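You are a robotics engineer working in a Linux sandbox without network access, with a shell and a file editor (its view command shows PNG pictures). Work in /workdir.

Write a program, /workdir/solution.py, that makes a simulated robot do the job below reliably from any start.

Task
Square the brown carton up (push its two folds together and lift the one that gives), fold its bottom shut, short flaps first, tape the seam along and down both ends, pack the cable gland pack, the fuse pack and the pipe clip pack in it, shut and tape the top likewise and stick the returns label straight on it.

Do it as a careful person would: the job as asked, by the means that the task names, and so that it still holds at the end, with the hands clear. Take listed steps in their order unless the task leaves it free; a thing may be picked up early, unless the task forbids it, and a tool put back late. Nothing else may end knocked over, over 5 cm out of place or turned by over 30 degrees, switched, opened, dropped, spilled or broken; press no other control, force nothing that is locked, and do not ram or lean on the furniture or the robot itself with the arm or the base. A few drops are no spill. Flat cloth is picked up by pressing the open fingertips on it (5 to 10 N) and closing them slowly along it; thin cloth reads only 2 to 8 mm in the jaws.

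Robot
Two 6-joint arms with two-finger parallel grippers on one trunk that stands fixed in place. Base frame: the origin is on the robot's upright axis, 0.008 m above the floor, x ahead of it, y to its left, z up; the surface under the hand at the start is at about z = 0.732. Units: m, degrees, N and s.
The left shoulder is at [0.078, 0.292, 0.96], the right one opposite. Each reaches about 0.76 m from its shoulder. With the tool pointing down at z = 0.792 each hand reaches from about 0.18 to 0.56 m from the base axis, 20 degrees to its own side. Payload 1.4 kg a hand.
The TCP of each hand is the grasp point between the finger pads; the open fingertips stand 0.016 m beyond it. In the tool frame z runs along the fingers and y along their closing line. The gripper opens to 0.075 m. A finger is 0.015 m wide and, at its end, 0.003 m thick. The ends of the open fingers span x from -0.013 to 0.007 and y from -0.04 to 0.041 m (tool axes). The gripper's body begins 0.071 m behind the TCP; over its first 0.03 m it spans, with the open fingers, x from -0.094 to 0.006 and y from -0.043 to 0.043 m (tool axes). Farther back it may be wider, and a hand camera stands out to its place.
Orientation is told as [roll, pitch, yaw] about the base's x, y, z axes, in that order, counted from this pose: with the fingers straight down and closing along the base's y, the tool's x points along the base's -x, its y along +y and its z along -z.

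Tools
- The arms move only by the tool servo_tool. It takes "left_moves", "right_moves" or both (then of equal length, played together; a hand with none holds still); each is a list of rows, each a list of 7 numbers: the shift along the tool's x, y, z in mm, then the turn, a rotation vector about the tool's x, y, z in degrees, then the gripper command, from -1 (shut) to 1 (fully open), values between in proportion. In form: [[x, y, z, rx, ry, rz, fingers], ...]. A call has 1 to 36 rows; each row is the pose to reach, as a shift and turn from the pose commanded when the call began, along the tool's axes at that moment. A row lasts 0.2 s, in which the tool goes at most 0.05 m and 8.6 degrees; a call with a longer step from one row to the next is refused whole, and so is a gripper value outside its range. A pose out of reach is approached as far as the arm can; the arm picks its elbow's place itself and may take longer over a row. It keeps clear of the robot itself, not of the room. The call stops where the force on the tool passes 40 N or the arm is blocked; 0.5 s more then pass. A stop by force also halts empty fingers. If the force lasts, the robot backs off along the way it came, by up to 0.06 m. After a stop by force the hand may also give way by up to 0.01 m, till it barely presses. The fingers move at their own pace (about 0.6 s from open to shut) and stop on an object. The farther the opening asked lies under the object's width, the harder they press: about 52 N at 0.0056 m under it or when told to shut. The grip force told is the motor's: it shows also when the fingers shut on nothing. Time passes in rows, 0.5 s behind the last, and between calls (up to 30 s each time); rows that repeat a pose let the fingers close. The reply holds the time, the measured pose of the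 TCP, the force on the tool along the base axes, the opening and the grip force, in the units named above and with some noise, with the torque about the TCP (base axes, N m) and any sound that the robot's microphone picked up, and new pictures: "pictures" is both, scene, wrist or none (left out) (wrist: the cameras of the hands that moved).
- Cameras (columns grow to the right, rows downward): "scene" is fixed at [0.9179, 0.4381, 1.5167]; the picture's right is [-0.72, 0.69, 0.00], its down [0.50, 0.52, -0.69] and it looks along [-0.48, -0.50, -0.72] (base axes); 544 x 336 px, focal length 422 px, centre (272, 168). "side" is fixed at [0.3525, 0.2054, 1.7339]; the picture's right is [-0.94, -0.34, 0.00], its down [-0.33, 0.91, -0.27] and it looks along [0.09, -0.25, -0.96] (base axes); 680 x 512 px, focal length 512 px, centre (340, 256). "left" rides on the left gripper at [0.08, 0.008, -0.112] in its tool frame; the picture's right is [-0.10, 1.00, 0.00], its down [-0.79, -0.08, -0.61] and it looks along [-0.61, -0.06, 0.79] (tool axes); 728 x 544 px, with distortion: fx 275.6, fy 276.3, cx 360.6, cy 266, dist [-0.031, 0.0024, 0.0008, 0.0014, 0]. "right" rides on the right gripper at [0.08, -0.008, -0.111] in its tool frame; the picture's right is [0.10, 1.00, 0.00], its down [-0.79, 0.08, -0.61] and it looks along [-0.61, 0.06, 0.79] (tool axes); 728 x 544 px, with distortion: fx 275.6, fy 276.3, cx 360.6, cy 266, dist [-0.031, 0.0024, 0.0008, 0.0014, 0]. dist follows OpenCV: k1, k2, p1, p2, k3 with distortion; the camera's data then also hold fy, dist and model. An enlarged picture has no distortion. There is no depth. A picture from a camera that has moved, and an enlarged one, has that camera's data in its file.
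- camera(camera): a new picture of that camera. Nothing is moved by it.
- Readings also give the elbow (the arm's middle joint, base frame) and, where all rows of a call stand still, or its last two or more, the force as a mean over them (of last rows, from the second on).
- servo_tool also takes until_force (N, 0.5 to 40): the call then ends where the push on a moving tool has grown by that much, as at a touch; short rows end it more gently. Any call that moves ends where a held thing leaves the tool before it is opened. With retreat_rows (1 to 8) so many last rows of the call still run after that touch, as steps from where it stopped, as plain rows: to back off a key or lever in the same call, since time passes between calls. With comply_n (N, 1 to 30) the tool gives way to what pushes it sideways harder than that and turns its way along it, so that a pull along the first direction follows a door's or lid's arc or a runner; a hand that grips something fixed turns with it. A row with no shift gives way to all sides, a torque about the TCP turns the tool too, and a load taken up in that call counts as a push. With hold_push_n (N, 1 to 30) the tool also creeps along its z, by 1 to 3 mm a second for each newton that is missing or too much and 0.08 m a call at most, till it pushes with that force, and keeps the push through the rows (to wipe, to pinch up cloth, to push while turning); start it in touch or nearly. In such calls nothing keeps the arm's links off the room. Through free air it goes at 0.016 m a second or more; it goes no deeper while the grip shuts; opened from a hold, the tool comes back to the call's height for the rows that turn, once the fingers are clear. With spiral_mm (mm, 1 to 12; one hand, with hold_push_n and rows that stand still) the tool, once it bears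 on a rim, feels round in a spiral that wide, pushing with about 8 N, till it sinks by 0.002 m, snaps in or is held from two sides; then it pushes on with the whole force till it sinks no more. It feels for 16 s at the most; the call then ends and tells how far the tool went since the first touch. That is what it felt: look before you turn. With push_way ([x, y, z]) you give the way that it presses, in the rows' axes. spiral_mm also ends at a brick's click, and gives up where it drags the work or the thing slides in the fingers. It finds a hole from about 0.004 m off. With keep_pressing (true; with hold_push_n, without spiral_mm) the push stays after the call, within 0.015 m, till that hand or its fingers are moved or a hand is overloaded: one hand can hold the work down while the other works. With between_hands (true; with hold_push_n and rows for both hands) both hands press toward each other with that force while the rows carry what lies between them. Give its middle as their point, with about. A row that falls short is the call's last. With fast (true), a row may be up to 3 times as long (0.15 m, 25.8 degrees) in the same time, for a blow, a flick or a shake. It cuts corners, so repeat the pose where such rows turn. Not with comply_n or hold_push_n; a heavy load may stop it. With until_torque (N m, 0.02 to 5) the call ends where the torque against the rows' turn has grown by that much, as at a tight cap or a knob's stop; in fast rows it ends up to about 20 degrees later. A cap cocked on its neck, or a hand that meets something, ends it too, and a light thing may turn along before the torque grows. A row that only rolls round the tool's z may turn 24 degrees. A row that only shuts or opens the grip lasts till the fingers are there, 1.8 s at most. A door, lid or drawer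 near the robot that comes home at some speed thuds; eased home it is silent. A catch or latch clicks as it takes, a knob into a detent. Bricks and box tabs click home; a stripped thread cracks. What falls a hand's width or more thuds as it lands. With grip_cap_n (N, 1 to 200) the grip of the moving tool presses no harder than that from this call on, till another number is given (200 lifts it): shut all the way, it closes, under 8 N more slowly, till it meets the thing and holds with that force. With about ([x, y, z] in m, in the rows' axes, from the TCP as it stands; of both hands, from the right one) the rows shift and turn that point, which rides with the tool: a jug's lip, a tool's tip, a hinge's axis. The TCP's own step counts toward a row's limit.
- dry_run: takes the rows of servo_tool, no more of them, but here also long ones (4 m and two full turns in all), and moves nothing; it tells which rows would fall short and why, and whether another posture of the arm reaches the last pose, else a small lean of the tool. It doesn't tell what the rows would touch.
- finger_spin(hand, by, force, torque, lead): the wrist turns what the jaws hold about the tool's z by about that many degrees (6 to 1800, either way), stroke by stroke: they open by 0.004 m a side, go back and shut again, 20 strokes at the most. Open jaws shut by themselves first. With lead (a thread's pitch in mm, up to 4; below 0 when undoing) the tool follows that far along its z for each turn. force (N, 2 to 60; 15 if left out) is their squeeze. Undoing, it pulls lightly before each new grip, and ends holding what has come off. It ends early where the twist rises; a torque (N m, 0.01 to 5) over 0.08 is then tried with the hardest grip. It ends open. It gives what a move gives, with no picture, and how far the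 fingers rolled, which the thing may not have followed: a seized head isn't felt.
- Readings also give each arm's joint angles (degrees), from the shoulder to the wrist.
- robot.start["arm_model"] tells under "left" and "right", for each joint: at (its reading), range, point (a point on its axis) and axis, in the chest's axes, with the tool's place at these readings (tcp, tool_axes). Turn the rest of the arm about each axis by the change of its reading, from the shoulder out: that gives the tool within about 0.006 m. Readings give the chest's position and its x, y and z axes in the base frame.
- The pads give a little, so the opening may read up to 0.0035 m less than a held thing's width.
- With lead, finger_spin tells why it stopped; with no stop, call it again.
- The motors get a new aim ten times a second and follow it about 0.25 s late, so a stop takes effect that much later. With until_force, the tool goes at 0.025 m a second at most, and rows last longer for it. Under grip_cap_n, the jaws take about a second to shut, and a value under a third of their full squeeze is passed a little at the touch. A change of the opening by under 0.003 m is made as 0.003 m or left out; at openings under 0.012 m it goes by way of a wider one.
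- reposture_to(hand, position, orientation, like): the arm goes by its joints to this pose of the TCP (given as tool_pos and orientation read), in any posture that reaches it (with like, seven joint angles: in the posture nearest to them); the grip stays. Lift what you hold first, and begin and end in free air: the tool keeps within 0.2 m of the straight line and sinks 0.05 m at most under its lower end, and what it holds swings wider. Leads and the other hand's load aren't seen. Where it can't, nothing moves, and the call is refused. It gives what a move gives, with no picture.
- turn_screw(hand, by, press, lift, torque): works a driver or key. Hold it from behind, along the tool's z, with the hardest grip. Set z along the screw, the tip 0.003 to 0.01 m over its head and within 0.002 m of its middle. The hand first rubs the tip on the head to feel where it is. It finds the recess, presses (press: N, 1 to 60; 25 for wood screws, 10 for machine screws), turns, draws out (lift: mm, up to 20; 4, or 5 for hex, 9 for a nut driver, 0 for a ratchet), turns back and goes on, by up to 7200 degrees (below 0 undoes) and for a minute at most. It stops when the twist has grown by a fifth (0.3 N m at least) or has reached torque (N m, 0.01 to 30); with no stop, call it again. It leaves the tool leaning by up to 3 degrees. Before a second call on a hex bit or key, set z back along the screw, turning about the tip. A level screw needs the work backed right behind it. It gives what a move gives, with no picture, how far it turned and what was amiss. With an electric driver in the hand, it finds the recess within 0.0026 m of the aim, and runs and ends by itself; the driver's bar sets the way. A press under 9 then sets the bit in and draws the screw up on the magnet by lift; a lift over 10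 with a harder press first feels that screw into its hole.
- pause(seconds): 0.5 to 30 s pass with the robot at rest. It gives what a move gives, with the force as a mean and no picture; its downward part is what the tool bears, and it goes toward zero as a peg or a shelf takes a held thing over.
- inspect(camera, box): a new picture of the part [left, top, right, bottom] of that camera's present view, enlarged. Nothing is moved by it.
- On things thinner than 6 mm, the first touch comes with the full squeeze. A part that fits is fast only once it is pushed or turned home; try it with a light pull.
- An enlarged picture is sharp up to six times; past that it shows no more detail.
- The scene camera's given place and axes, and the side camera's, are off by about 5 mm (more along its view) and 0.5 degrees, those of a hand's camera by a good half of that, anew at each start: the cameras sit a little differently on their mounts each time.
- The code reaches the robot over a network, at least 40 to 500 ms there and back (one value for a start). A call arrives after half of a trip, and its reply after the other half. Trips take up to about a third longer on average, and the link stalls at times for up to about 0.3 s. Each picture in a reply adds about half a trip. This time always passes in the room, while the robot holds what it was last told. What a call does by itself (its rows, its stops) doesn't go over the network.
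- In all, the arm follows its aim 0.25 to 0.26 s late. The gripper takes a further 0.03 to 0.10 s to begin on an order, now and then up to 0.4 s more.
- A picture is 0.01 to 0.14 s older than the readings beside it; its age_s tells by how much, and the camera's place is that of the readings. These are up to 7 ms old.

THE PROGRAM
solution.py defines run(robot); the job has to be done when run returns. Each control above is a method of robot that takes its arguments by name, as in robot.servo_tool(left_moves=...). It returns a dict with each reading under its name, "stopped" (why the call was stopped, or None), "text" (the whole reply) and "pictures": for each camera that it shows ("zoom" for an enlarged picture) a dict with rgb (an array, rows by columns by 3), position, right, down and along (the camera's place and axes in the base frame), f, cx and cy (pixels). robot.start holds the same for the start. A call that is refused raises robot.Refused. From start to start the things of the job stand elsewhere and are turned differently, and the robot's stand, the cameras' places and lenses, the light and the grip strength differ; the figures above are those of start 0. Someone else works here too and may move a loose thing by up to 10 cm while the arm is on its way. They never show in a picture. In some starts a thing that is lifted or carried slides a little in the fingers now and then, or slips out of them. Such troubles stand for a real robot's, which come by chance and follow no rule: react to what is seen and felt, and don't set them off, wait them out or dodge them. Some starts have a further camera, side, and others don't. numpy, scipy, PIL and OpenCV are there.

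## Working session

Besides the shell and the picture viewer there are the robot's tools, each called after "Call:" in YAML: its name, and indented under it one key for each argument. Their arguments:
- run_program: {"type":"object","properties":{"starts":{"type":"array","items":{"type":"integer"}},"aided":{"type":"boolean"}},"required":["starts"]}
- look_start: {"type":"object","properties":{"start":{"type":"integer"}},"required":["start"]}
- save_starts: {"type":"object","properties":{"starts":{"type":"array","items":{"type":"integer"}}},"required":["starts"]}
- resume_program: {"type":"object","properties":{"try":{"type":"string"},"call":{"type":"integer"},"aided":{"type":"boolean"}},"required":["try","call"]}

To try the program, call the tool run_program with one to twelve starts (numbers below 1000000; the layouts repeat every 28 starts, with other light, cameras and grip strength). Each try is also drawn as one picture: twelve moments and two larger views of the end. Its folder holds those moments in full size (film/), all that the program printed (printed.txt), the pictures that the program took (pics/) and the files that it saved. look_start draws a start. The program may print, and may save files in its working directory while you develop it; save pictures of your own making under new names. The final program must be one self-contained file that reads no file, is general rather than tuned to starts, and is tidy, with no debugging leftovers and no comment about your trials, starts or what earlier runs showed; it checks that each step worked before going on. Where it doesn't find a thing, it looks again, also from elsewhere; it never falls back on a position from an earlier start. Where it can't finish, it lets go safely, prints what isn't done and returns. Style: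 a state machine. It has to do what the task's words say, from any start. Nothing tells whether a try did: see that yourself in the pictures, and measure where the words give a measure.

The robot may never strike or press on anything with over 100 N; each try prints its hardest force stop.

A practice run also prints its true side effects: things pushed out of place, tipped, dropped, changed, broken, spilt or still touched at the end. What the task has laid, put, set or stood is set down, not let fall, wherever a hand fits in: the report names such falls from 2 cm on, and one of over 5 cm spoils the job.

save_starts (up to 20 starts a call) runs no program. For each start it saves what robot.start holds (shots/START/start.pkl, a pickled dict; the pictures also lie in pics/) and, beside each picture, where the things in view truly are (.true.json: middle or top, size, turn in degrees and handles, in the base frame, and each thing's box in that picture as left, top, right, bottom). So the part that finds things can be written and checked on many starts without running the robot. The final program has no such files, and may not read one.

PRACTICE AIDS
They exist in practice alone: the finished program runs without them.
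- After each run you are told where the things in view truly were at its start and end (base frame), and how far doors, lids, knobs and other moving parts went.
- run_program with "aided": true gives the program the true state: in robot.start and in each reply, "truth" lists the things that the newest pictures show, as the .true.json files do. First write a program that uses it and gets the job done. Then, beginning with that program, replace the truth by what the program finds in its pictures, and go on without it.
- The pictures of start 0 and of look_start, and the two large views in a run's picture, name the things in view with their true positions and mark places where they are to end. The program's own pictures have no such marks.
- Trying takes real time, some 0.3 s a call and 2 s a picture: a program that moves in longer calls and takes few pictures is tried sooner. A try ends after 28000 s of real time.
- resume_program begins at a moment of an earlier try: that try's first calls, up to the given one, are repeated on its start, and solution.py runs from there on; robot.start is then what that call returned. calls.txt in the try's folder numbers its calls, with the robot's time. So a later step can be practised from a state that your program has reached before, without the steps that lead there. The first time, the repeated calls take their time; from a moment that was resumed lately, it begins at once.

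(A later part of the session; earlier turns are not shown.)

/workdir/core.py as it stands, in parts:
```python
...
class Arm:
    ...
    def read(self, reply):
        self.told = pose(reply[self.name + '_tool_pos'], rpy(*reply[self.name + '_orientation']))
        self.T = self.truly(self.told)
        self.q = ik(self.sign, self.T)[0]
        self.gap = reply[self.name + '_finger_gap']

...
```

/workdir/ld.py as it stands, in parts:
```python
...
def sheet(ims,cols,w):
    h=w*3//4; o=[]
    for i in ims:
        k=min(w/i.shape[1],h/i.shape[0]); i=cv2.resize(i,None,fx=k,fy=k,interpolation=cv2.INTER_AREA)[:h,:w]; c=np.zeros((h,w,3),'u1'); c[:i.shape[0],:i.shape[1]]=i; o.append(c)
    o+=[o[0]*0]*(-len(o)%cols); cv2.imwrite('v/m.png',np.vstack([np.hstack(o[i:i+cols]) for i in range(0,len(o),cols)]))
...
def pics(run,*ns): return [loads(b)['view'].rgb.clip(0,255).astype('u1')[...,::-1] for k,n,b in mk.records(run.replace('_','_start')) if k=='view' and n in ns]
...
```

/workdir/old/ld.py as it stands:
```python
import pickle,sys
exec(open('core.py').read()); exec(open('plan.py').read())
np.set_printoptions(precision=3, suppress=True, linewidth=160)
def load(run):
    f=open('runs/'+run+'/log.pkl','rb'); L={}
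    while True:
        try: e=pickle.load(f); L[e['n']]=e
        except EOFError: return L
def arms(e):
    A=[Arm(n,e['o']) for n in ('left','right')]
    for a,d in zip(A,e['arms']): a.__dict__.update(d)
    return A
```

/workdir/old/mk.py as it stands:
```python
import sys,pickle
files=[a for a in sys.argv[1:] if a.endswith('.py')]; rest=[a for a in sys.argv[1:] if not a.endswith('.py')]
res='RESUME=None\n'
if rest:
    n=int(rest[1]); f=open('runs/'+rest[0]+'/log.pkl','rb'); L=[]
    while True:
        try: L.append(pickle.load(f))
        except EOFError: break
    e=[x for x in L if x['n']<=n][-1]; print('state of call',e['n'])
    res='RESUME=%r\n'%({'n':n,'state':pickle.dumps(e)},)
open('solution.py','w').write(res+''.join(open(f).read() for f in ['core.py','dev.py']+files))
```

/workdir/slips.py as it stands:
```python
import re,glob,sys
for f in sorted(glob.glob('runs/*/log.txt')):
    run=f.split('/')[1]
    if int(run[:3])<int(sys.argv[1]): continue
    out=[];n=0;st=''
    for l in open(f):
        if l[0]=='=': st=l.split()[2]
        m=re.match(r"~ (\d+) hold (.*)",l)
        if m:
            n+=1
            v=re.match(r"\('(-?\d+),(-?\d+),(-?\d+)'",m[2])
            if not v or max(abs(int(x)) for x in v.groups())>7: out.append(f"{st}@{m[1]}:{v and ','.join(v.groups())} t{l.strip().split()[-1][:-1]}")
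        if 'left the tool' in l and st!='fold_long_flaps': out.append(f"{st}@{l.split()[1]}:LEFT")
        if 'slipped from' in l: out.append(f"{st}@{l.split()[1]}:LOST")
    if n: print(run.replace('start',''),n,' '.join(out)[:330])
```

Call:
resume_program:
  try: "119_start27"
  call: 381
  aided: true

```text
start 27: the program ran to its end; ended at 601 s after 55 calls; force stops 0; side effects: none; picture: runs/120_start27/film.png
truly, at the start (base frame, m): brown carton middle [0.542, -0.238, 0.752], turned -95.0 degrees; cable gland pack middle [0.532, -0.008, 0.77], turned -179.0 degrees; brown carton inside top [0.498, -0.233, 0.828], turned -95.0 degrees; fuse pack middle [0.696, 0.016, 0.76], turned 58.0 degrees; pipe clip pack middle [0.721, 0.153, 0.769], turned 104.0 degrees; returns label middle [0.78, -0.043, 0.825], turned -106.0 degrees; brown carton front bottom flap middle [0.454, -0.229, 0.752], turned to 0.0 degrees (shut 90.0, open 0.0); brown carton left bottom flap middle [0.461, -0.194, 0.758], turned to 0.0 degrees (shut 90.0, open 0.0); brown carton back bottom flap middle [0.439, -0.378, 0.761], turned to 0.0 degrees (shut 90.0, open 0.0); brown carton left wall middle [0.545, -0.203, 0.758], turned to 2.0 degrees (shut 90.0, open 0.0); brown carton back wall middle [0.528, -0.387, 0.761], turned to 178.0 degrees (shut 90.0, open 0.0); brown carton left top flap middle [0.63, -0.211, 0.758], turned to 0.0 degrees (shut 90.0, open 0.0); brown carton front top flap middle [0.631, -0.246, 0.752], turned to 0.0 degrees (shut 90.0, open 0.0); brown carton back top flap middle [0.616, -0.395, 0.761], turned to 0.0 degrees (shut 90.0, open 0.0)
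truly, at the end (base frame, m): brown carton middle [0.569, -0.035, 0.802], turned -42.0 degrees; cable gland pack middle [0.601, 0.278, 0.77], turned -150.0 degrees; brown carton inside top [0.518, -0.092, 0.758], turned -42.0 degrees; fuse pack middle [0.686, 0.024, 0.76], turned 56.0 degrees; pipe clip pack middle [0.721, 0.153, 0.769], turned 104.0 degrees; returns label middle [0.78, -0.043, 0.825], turned -106.0 degrees; brown carton front top flap middle [0.569, -0.034, 0.891], turned to -1.4 degrees (shut 90.0, open 0.0); brown carton left top flap middle [0.437, -0.02, 0.887], turned to 0.0 degrees (shut 90.0, open 0.0); brown carton left wall middle [0.437, -0.02, 0.802], turned to 87.4 degrees (shut 90.0, open 0.0); brown carton back top flap middle [0.471, -0.153, 0.891], turned to 0.1 degrees (shut 90.0, open 0.0); brown carton right top flap middle [0.603, -0.169, 0.887], turned to -0.0 degrees (shut 90.0, open 0.0); brown carton left bottom flap middle [0.466, -0.044, 0.756], turned to 89.9 degrees (shut 90.0, open 0.0); brown carton front bottom flap middle [0.543, -0.063, 0.752], turned to 90.2 degrees (shut 90.0, open 0.0); brown carton back wall middle [0.471, -0.153, 0.802], turned to 92.6 degrees (shut 90.0, open 0.0); brown carton back bottom flap middle [0.497, -0.125, 0.752], turned to 90.2 degrees (shut 90.0, open 0.0); brown carton right wall middle [0.603, -0.169, 0.802], turned to 87.4 degrees (shut 90.0, open 0.0)
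truly, parts that move: brown carton front bottom flap turns from 90 (shut) to 0 (open) degrees: 0 at the start, 0 to 90.3 on the way, 90.2 at the end; brown carton left bottom flap turns from 90 (shut) to 0 (open) degrees: 0 at the start, 0 to 117.4 on the way, 89.9 at the end; brown carton back bottom flap turns from 90 (shut) to 0 (open) degrees: 0 at the start, -7.9 to 90.3 on the way, 90.2 at the end; brown carton left wall turns from 90 (shut) to 0 (open) degrees: 2 at the start, 2 to 135 on the way, 87.4 at the end; brown carton back wall turns from 90 (shut) to 0 (open) degrees: 178 at the start, 45 to 178 on the way, 92.6 at the end; brown carton left top flap turns from 90 (shut) to 0 (open) degrees: 0 at the start, 0 to 0 on the way, 0 at the end; brown carton front top flap turns from 90 (shut) to 0 (open) degrees: 0 at the start, -6.3 to 7.6 on the way, -1.4 at the end; brown carton back top flap turns from 90 (shut) to 0 (open) degrees: 0 at the start, -2 to 6.3 on the way, 0.1 at the end
```

```bash
cd /workdir && W=190 ./rg 120_27 381 400 "settle" c | cut -c1-170 | sed 's/# wall.*@/@/'; python3 mk.py until=fold_short_flaps 119_start69 stand
```

```text
= 381 turn_over 373s wall 87 fbf=90 ftf=2 lbf=90 @481,-153,876 y-34 t90
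= 381 turn 373s wall 87 fbf=90 ftf=2 lbf=90 @481,-153,876 y-34 t90
 382 travel l 286,384,1021 e -6,-1,-1 F -0,0,1 g 0 @481,-153,876 y-34 t90 
 383 travel r 388,-125,830 e -3,-2,-2 F 0,2,-2 g 0 @526,-91,876 y-34 t90 
~ 386 carton 0.7179930795847751 3 share 0.72 524,-89,871 y-34.4 c92 0,0,0,0 @526,-91,876 y-34 t90
 387 shove r 388,-122,830 e -3,1,-1 F -1,-2,0 g 0 @533,-53,876 y-50 t90 
 388 travel r 306,-301,1022 e -2,-1,-0 F -0,-0,3 g 0 @533,-53,876 y-50 t90 
~ 391 carton 0.8535773710482529 3 share 0.85 532,-53,871 y-49.8 c92 0,0,0,0 @472,-100,876 y-50 t90
= 391 turn 384s wall 87 bbf=90 fbf=90 lbf=90 rbf=90 @472,-100,876 y-50 t90
 392 travel l 409,31,863 e -2,2,-2 F 1,-2,-0 g 0 @533,-53,876 y-50 t90 
 393 travel r 597,-186,873 e 1,-2,2 F 0,1,0 g 0 @533,-53,876 y-50 t90 
~ 397 carton 0.8735042735042735 4 share 0.87 532,-53,871 y-49.7 c92 0,0,0,0 @533,-53,876 y-50 t90
resume 119_start69 111
```

Call:
resume_program:
  try: "119_start69"
  call: 111
  aided: true

```text
start 69: the program ran to its end; ended at 292 s after 61 calls; force stops 0; side effects: none; picture: runs/121_start69/film.png
truly, at the start (base frame, m): brown carton middle [0.366, -0.193, 0.748], turned -106.0 degrees; cable gland pack middle [0.456, 0.07, 0.767], turned 46.0 degrees; brown carton inside top [0.323, -0.181, 0.825], turned -106.0 degrees; fuse pack middle [0.506, -0.051, 0.757], turned 169.0 degrees; pipe clip pack middle [0.605, 0.044, 0.766], turned -140.0 degrees; returns label middle [0.661, -0.105, 0.822], turned -123.0 degrees; brown carton back wall middle [0.325, -0.337, 0.758], turned to 178.0 degrees (shut 90.0, open 0.0); brown carton back bottom flap middle [0.239, -0.312, 0.758], turned to 0.0 degrees (shut 90.0, open 0.0); brown carton back top flap middle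 [0.41, -0.362, 0.758], turned to 0.0 degrees (shut 90.0, open 0.0); brown carton left wall middle [0.376, -0.159, 0.755], turned to 2.0 degrees (shut 90.0, open 0.0); brown carton front bottom flap middle [0.281, -0.168, 0.748], turned to 0.0 degrees (shut 90.0, open 0.0); brown carton front top flap middle [0.452, -0.217, 0.748], turned to 0.0 degrees (shut 90.0, open 0.0); brown carton left bottom flap middle [0.294, -0.136, 0.755], turned to 0.0 degrees (shut 90.0, open 0.0); brown carton left top flap middle [0.457, -0.183, 0.755], turned to 0.0 degrees (shut 90.0, open 0.0); blue tape gun middle [0.178, -0.554, 0.776], turned -40.0 degrees; leaflet middle [0.645, -0.486, 0.879], turned -119.0 degrees
truly, at the end (base frame, m): brown carton middle [0.341, -0.184, 0.873], turned -46.0 degrees; cable gland pack middle [0.456, 0.07, 0.767], turned 46.0 degrees; brown carton inside top [0.396, -0.13, 0.918], turned -46.0 degrees; fuse pack middle [0.594, 0.222, 0.757], turned 165.0 degrees; pipe clip pack middle [0.605, 0.044, 0.766], turned -140.0 degrees; returns label middle [0.661, -0.105, 0.822], turned -123.0 degrees; brown carton back bottom flap middle [0.454, -0.078, 0.962], turned to -1.4 degrees (shut 90.0, open 0.0); blue tape gun middle [0.235, -0.511, 0.776], turned 29.0 degrees; brown carton left bottom flap middle [0.319, -0.051, 0.958], turned to 0.0 degrees (shut 90.0, open 0.0); brown carton back wall middle [0.453, -0.079, 0.873], turned to 91.3 degrees (shut 90.0, open 0.0); brown carton front bottom flap middle [0.341, -0.184, 0.962], turned to 0.7 degrees (shut 90.0, open 0.0); brown carton left wall middle [0.319, -0.051, 0.873], turned to 88.7 degrees (shut 90.0, open 0.0); brown carton right bottom flap middle [0.474, -0.211, 0.958], turned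 to 1.5 degrees (shut 90.0, open 0.0); brown carton right wall middle [0.475, -0.212, 0.873], turned to 88.7 degrees (shut 90.0, open 0.0); brown carton back top flap middle [0.453, -0.079, 0.784], turned to 0.0 degrees (shut 90.0, open 0.0); brown carton left top flap middle [0.319, -0.052, 0.788], turned to 1.1 degrees (shut 90.0, open 0.0)
truly, parts that move: brown carton back wall turns from 90 (shut) to 0 (open) degrees: 178 at the start, 45 to 178 on the way, 91.3 at the end; brown carton back bottom flap turns from 90 (shut) to 0 (open) degrees: 0 at the start, -13 to 0 on the way, -1.4 at the end; brown carton back top flap turns from 90 (shut) to 0 (open) degrees: 0 at the start, 0 to 0 on the way, 0 at the end; brown carton left wall turns from 90 (shut) to 0 (open) degrees: 2 at the start, 2 to 135 on the way, 88.7 at the end; brown carton front bottom flap turns from 90 (shut) to 0 (open) degrees: 0 at the start, 0 to 0.8 on the way, 0.7 at the end; brown carton front top flap turns from 90 (shut) to 0 (open) degrees: 0 at the start, 0 to 1.3 on the way, 1.3 at the end; brown carton left bottom flap turns from 90 (shut) to 0 (open) degrees: 0 at the start, 0 to 0 on the way, 0 at the end; brown carton left top flap turns from 90 (shut) to 0 (open) degrees: 0 at the start, 0 to 1.1 on the way, 1.1 at the end
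```

```bash
cd /workdir; ls runs/069_start22/film runs/076_start22/film; sed -n 1,200p see.py
```

```text
# ---------------------------------------------------------------- pictures

SHELF = np.array([(x, y, 0.835, 0.035) for x in np.linspace(-0.05, 0.12, 5) for y in np.linspace(-0.4, 0.4, 21)])
TABLE_COLOUR, CARD_COLOUR = np.array([63.0, 60, 55]), np.array([185.0, 150, 108])


def grid(low, high, step, z):
    x, y = np.meshgrid(*(np.arange(a, b + step / 2, step) for a, b in zip(low[:2], high[:2])))
    return np.stack([x, y, np.full(x.shape, z)], -1)


def ramp(value, low, high):
    return np.clip((value - low) / (high - low), 0, 1)


def sample(image, px, outside=0):
    px = np.asarray(px, np.float32)
    return cv2.remap(image, px[..., 0], px[..., 1], cv2.INTER_LINEAR, borderValue=outside)


class View:
    """A picture without distortion and colour cast, the pose of its camera, and which parts are hidden."""

    def __init__(self, picture, gains=(1, 1, 1), tint=0):
        self.f = np.array([picture['f'], picture.get('fy', picture['f'])])
        self.centre = np.array([picture['cx'], picture['cy']]) - 0.5
        self.T = pose(picture['position'], aim(picture['along'], x=picture['right']))
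        rgb = np.asarray(picture['rgb'], np.float32)
        if picture.get('dist') is not None:
            K = np.eye(3)
            K[:2] = np.column_stack([np.diag(self.f), self.centre])
            rgb = cv2.undistort(rgb + 1, K, np.array(picture['dist'], float)) - 1
        self.hidden = cv2.dilate(np.uint8(rgb.max(-1) < 0), np.ones((5, 5)))
        self.gains, self.tint = np.float32(gains), tint
        self.rgb = cv2.GaussianBlur(rgb.clip(0), (0, 0), 0.7) * self.gains
        self.colours = {}

    def balance(self, card=None):
        """Evens out brightness and colour cast, by the table or better by a patch of the carton. Returns
        the gains that do it and how brown the table looks then."""
        table = self.rgb[self.mask([cuboid((0.5, 1.0, 0), (0.55, 0, 0.74))]) > self.hidden]
        patch = self.rgb[self.mask([] if card is None else [card]) > self.hidden]
        if len(table) > 500:
            table = table[table.sum(1).argsort()[len(table) // 6:len(table) // 2]].mean(0)
            gains = CARD_COLOUR / np.median(patch, 0) if len(patch) > 100 else np.sqrt(TABLE_COLOUR / table)
            gains = np.float32(gains * TABLE_COLOUR.sum() / (gains @ table))
            self.gains, self.tint = self.gains * gains, max(0, (gains * table) @ [1, 0, -1])
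            self.rgb, self.colours = self.rgb * gains, {}
        return self.gains, self.tint

    def hide(self, balls):
        p = app(inv(self.T), balls[:, :3])
        sizes = self.f[0] * balls[:, 3] * np.linalg.norm(p, axis=1) ** 0.5 / p[:, 2].clip(0.01) ** 1.5
        for px, size, depth, radius in zip(self.project(balls[:, :3]), sizes, p[:, 2], balls[:, 3]):
            if depth > 1.5 * radius:
                cv2.circle(self.hidden, (int(px[0]), int(px[1])), int(size) + 1, 1, -1)

    def colour(self, name):
        """How much each pixel is of a colour, from 0 to 1. The white label of a pack counts with its colour."""
        if name not in self.colours:
            r, g, b = np.moveaxis(np.log(self.rgb + 6), -1, 0)
            warm, dull = r - g, g - b
            strong = ramp(np.ptp(self.rgb, axis=-1), 12, 24)
            red = ramp(warm, 0.35, 0.6) * ramp(warm - dull, 0.1, 0.3)
            yellow = ramp(dull - 2 * warm.clip(0), 0.12, 0.3) * ramp(dull, 0.25, 0.4) * ramp(warm, -0.2, -0.1)
            like = {'red': lambda: strong * red,
                    'yellow': lambda: strong * yellow,
                    'green': lambda: strong * ramp(-warm, 0.15, 0.35) * ramp(dull, 0, 0.12),
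                    'blue': lambda: strong * ramp(b - r, 0.3, 0.55) * ramp(-dull, 0.05, 0.15),
                    'brown': lambda: (ramp(self.rgb[..., 0] - self.rgb[..., 2] - self.tint, 6, 20) * (1 - red) * (1 - yellow)
                                      * ramp(r - b, 0.26, 0.4) * ramp(warm, 0.02, 0.1)),
                    'orange': lambda: strong * ramp(r - b, 0.2, 1.4),
                    'white': lambda: ramp(self.rgb.min(-1), 120, 180) * (1 - ramp(np.abs(r - b), 0.15, 0.3)),
                    'light': lambda: g / 6}[name]().astype(np.float32)
            if name in ('red', 'yellow', 'green'):
                patches = cv2.morphologyEx(np.uint8(like > 0.5), cv2.MORPH_CLOSE, np.ones((5, 5)))
                filled = np.zeros_like(like)
                for patch in cv2.findContours(patches, cv2.RETR_EXTERNAL, cv2.CHAIN_APPROX_SIMPLE)[0]:
                    cv2.fillConvexPoly(filled, cv2.convexHull(patch), 1)
                like = np.maximum(like, filled * ramp(self.rgb.min(-1), 70, 100))
            self.colours[name] = like
        return self.colours[name]

    def read(self, colour, points):
        """How much of a colour shows at rows of points, and which of them are in sight."""
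        px = self.project(points)
        seen = sample(self.hidden, px, 1) == 0
        return sample(self.colour(colour), px) * seen, seen

    def project(self, points):
        p = app(inv(self.T), points)
        return (p[..., :2] / np.maximum(p[..., 2:], 0.002) * self.f + self.centre).clip(-20000, 20000)

    def rays(self, px):
        """The directions, in the camera's axes, in which it sees pixels."""
        xy = (px - self.centre) / self.f
        return np.concatenate([xy, np.ones_like(xy[..., :1])], -1)

    def mask(self, pieces):
        """Where convex pieces lie in the picture."""
        mask = np.zeros(self.hidden.shape, np.uint8)
        for piece in pieces:
            cv2.fillConvexPoly(mask, cv2.convexHull(self.project(piece).round().astype(np.int32)), 1)
        return mask

    def outline(self, pieces, step):
        """Points on the outline of convex pieces, their outward normals in the picture, and the corners
        they lie between."""
        corners = np.concatenate(pieces)
        px = self.project(corners)
        ahead = app(inv(self.T), corners)[:, 2] > 0.02
        first, found, hulls = 0, [], []
        for piece in pieces:
            hull = first + cv2.convexHull(px[first:first + len(piece)].astype(np.float32), returnPoints=False)[:, 0]
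            first += len(piece)
            hulls.append(px[hull])
            for i, j in zip(hull, np.roll(hull, -1)):
                count = round(np.linalg.norm(corners[i] - corners[j]) / step - 0.2) * int(ahead[i] and ahead[j])
                found += [(i, j, (k + 0.5) / count) for k in range(count)]
        i, j, t = np.reshape(found, (-1, 3)).T
        i, j, t = i.astype(int), j.astype(int), t[:, None]

        def outward(a, b):
            return (b - a)[:, ::-1] * [1, -1] / (np.linalg.norm(b - a, axis=1, keepdims=True) + 1e-9)

        points, normals = corners[i] * (1 - t) + corners[j] * t, outward(px[i], px[j])
        beside = self.project(points) + np.multiply.outer([0.4, 3], normals)
        free = np.ones(len(points), bool)
        for hull in hulls:
            sides = outward(hull, np.roll(hull, -1, 0))
            free &= ((beside @ sides.T - dot(hull, sides)).max(-1) > 0).all(0)
        return points[free], normals[free], np.column_stack([i, j])[free]

    def edges(self, pieces, colour, reach):
        """Looks across the outline for where the thing's colour ends. Returns the rays to these places,
        the corners they belong between, and how many places could be looked at."""
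        points, normals, ends = self.outline(pieces, 0.006)
        if not len(points):
            return np.zeros((0, 3)), ends, 0
        px = self.project(points)
        half = int(reach * self.f[0] / np.linalg.norm(points.mean(0) - self.T[:3, 3])) + 6
        lines = px[:, None] + np.arange(-half, half + 1)[:, None] * normals[:, None]
        hidden = sample(self.hidden, lines, 1) > 0
        seen = ~hidden[:, half - 3:half + 4].any(1)
        drop = cv2.filter2D(sample(self.colour(colour), lines), -1, np.array([[1, 1, 1, 0, -1, -1, -1]]) / 3)
        drop[cv2.dilate(np.uint8(hidden), np.ones((1, 7))) > 0] = 0
        best = 4 + (drop - 0.2 * np.abs(np.linspace(-1, 1, 2 * half + 1)))[:, 4:-4].argmax(1)
        rows = np.arange(len(px))
        near = best[:, None] + np.arange(-2, 3)
        change = np.abs(np.gradient(sample(self.rgb, lines), axis=1)).sum(-1)[rows[:, None], near] ** 4 + 1e-9
        offset = (change * near).sum(1) / change.sum(1) - half
        good = seen & (drop[rows, best] > 0.3)
        return self.rays(px + offset[:, None] * normals)[good], ends[good], seen.sum()


def misses(camera, corners, rays, ends):
    """How far rays from a camera pass by the edges between corners."""
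    a, b = np.moveaxis(app(inv(camera), corners)[ends], 1, 0)
    normal = cross(a, b)
    return (dot(normal, rays) / np.linalg.norm(normal, axis=1) / np.linalg.norm(rays, axis=1)
            * np.linalg.norm(a + b, axis=1) / 2)


def fit(views, shape, colour, guess, spread, reaches=(0.016, 0.008, 0.004)):
    """Adjusts the numbers that a shape depends on until its outline lies on what the views show.
    Returns them with the share of the outline that agrees."""
    x = guess = np.array(guess, float)
    for reach in reaches:
        pieces = shape(x)
        found = [view.edges(pieces, colour, reach) for view in views]

        def off(x):
            corners = np.concatenate(shape(x))
            return np.concatenate([misses(view.T, corners, *seen[:2]) for view, seen in zip(views, found)])

        x = least_squares(lambda x: np.r_[np.arcsinh(off(x) * 6 / reach), (x - guess) / spread], x,
                          x_scale=spread, max_nfev=8).x
    return x, (np.abs(off(x)) < 0.65 * reach).sum() / max(30, sum(seen[2] for seen in found))


def place(x, z):
    return pose((x[0], x[1], z), rot(Z, x[2]))


def spot_of(T):
    return [T[0, 3], T[1, 3], heading(T[:, 0])]


def search(views, pieces, colour, middle, radius, step, yaws):
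    """Tries places round a middle. Returns how well the best of them suits the views, and its x, y and yaw."""
    spots = grid(middle - radius, middle + radius, step, middle[2]).reshape(-1, 1, 3)
    best = (-1, 0, 0, 0)
    for yaw in yaws:
        total, count = np.zeros(len(spots)), np.zeros(len(spots))
        placed = [app(pose(middle, rot(Z, yaw)), piece) for piece in pieces]
        for view in views:
            points, normals, _ = view.outline(placed, 1.2 * step)
            if len(points):ls: cannot access 'runs/069_start22/film': No such file or directory
ls: cannot access 'runs/076_start22/film': No such file or directory
```

```bash
cd /workdir && sed -n 200,262p see.py; grep -n "^=" runs/119_start75/log.txt | cut -c1-40 | tr '\n' ' '; grep "^~" runs/119_start75/log.txt | cut -c1-30 | tr '\n' ' '
```

```text
            if len(points):
                across = 0.75 * step * normals @ view.T[:3, :2].T
                (inner, a), (outer, b) = (view.read(colour, points + d + spots - middle) for d in (-across, across))
                total += ((inner - outer) * (a & b)).sum(1)
                count += (a & b).sum(1)
        score = total / np.maximum(count, 0.6 * count.max() + 5)
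        best = max(best, (score.max(), *spots[score.argmax(), 0, :2], yaw))
    return best[0], np.array(best[1:])


def patches(views, colour, low, high, z, size, count=3):
    """The places at a height where most views show a patch of a colour and size."""
    spots = grid(np.subtract(low, size), np.add(high, size), 0.01, z)
    amount, seen = np.sum([view.read(colour, spots) for view in views], 0)
    share = amount / np.maximum(seen, 1 + len(views) / 6)
    share = cv2.GaussianBlur(share, (0, 0), 25 * size) - cv2.GaussianBlur(share, (0, 0), 70 * size)
    share[((spots[..., :2] < low) | (spots[..., :2] > high)).any(-1)] = -1
    found, top = [], share.max()
    while len(found) < count and share.max() > max(0.01, 0.5 * top):
        found.append(spots.reshape(-1, 3)[share.argmax()])
        share[np.linalg.norm(spots - found[-1], axis=-1) < 0.8 * size] = -1
    return found


class Eyes:
    """The cameras, with what is known about their colour cast and how they sit on their mounts."""

    def __init__(self, body):
        self.body = body
        pictures = body.robot.start['pictures']
        self.fixed = {name: dict(pictures[name], rgb=np.shape(pictures[name]['rgb']))
                      for name in ('scene', 'side') if name in pictures}
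        self.tones = {name: () for name in pictures}
        self.mounts = {name: pose() for name in pictures}

    def view(self, camera, box=None):
        if box is None:
            picture = self.body.take(self.body.robot.camera(camera=camera))['pictures'][camera]
        else:
            picture = self.body.take(self.body.robot.inspect(camera=camera, box=box))['pictures']['zoom']
        view = View(picture, *self.tones[camera])
        for arm in self.body.arms:
            if arm.name == camera:
                view.T = arm.T @ inv(arm.told) @ view.T
        view.T = view.T @ self.mounts[camera]
        for arm in self.body.arms:
            view.hide(arm.balls(arm.q))
        view.hide(SHELF)
        return view

    def close_up(self, camera, point, radius):
        """An enlarged view of a place from a fixed camera, or None if it lies outside its picture."""
        data = self.fixed[camera]
        way = np.subtract(point, data['position'])
        scale = data['f'] / (way @ data['along'])
        middle = np.array([data['cx'] + scale * (way @ data['right']), data['cy'] + scale * (way @ data['down'])])
        low, high = (np.clip(middle + s * scale * radius, 0, data['rgb'][1::-1]).astype(int) for s in (-1, 1))
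        return self.view(camera, [*low.tolist(), *high.tolist()]) if (high - low > scale * radius).all() else None

    def close_ups(self, point, radius):
        return [view for view in (self.close_up(camera, point, radius) for camera in self.fixed) if view]
1:= 0 survey 0s wall 2  @480,-183,740 y- 4:= 6 measure 7s wall 2  @480,-183,740 y 27:= 52 arrange 140s wall 2  @480,-183,7 65:= 95 square 210s wall 2  @480,-183,74 91:= 127 stand 264s wall 92  @480,-162,8 108:= 148 stand 298s wall 90  @424,-84,8 109:= 148 turn_gun 298s wall 90  @424,-8 129:= 171 fold_short_flaps 329s wall 90  152:= 200 fold_long_flaps 364s wall 89 l 191:= 249 take_gun 434s wall 87 bbf=51 b 203:= 264 cover 450s wall 87 bbf=51 btf= 217:= 282 start_tape 476s wall 87 bbf=90 237:= 301 finish_tape 518s wall 87 bbf=9 266:= 330 park_gun 568s wall 87 bbf=90 f 277:= 343 turn_over 590s wall 87 bbf=90  278:= 343 turn 590s wall 87 bbf=90 fbf=9 298:= 368 turn 619s wall 87 fbf=90 lbf=9 299:= 368 stand 619s wall 87 fbf=90 lbf= 314:= 388 stand 646s wall 87 bbf=90 fbf= 315:= 388 take_pack 646s wall 87 bbf=90  323:= 399 stow_pack 656s wall 87 bbf=90  339:= 417 take_pack 681s wall 87 bbf=90  349:= 429 stow_pack 692s wall 87 bbf=90  365:= 447 take_pack 720s wall 87 bbf=90  374:= 458 stow_pack 729s wall 87 bbf=90  391:= 477 take_pack 756s wall 87 bbf=90  392:= 477 fold_short_flaps 756s wall 87  415:= 505 fold_long_flaps 789s wall 87 b 455:= 556 take_gun 863s wall 88 bbf=90 b 465:= 569 cover 875s wall 88 bbf=90 btf= 478:= 586 start_tape 894s wall 88 bbf=90 530:= 637 finish_tape 1004s wall 88 bbf= 559:= 666 park_gun 1063s wall 88 bbf=90  570:= 678 return_gun 1079s wall 88 ftf=9 588:= 700 take_label 1106s wall 88 ftf=9 600:= 720 lay_label 1129s wall 88 btf=90 606:= 728 press_label 1143s wall 88 bbf= 621:= 742 check_label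 1184s wall 88 bbf= 626:= end 752 1192s wall 88 bbf=90 btf=9 ~ 55 carton True 3 share 0.97  ~ 63 hold ('1,0,-0', '0,0,0',  ~ 65 hold ('-0,0,1', '0,0,0',  ~ 75 cable gland pack True 2 s ~ 84 hold ('2,0,-1', '0,0,0',  ~ 86 hold ('0,0,-0', '0,0,0',  ~ 95 fuse pack True 2 share 0. ~ 101 carton True 4 share 0.89 ~ 127 carton 0.785992217898832 ~ 134 carton 0.864303178484107 ~ 148 carton 0.736914600550964 ~ 148 carton 0.736914600550964 ~ 148 carton 0.0 4 share 0.17  ~ 157 hold ('0,0,0', '0,0,0',  ~ 159 hold ('0,0,0', '0,0,0',  ~ 171 tape gun True 4 share 0. ~ 175 carton 0.746121297602256 ~ 181 carton 0.772919605077574 ~ 204 carton 0.754545454545454 ~ 210 carton 0.725396825396825 ~ 220 carton 0.607920792079207 ~ 238 carton 0.736242884250474 ~ 253 carton 0.733224222585924 ~ 264 hold ('1,0,-2', '0,0,0', ~ 267 carton 0.720754716981132 ~ 271 carton 0.862422997946611 ~ 282 carton 0.979041916167664 ~ 284 hold ('0,0,-0', '0,0,0', ~ 304 carton 0.827788649706457 ~ 333 hold ('-0,0,1', '0,0,0', ~ 343 tape gun True 3 share 0. ~ 349 carton 0.849180327868852 ~ 368 carton 0.835516739446870 ~ 374 carton 0.858934169278996 ~ 388 carton 0.876712328767123 ~ 392 carton 0.866057838660578 ~ 399 hold ('-3,0,-1', '0,0,0' ~ 402 hold ('1,0,1', '0,0,0',  ~ 405 carton 0.903394255874673 ~ 420 carton 0.833916083916084 ~ 429 hold ('-1,0,-1', '0,0,0' ~ 432 hold ('1,0,-0', '0,0,0', ~ 435 carton 0.925 3 share 0.9 ~ 450 carton 0.848214285714285 ~ 458 hold ('-2,0,-0', '0,0,0' ~ 461 hold ('-0,0,0', '0,0,0', ~ 464 carton 0.909952606635071 ~ 480 carton 0.832155477031802 ~ 486 carton 0.856890459363957 ~ 509 carton 0.795570698466780 ~ 515 carton 0.903576982892690 ~ 525 carton 0.926020408163265 ~ 545 carton 0.845333333333333 ~ 560 carton 0.899193548387096 ~ 569 hold ('-1,0,-0', '0,0,0' ~ 572 carton 0.873449131513647 ~ 576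 carton 0.930648769574944 ~ 586 carton 0.976190476190476 ~ 588 hold ('1,0,0', '0,0,0',  ~ 640 carton 0.907216494845360 ~ 668 hold ('-1,0,-0', '0,0,0' ~ 678 tape gun True 3 share 0. ~ 683 tape gun True 3 share 0. ~ 689 hold ('0,0,0', '0,0,0',  ~ 691 hold ('0,0,0', '0,0,0',  ~ 700 tape gun True 3 share 0. ~ 705 carton 0.856944444444444 ~ 725 carton 0.880523731587561 ~ 746 carton 0.871232876712328 
```

```bash
cd /workdir && cat > t1.py <<'E'
exec(open('ld.py').read())
sheet(pics('119_75',302,303,638,341),2,560)
E
python3 t1.py
```

```text
(no output)
```

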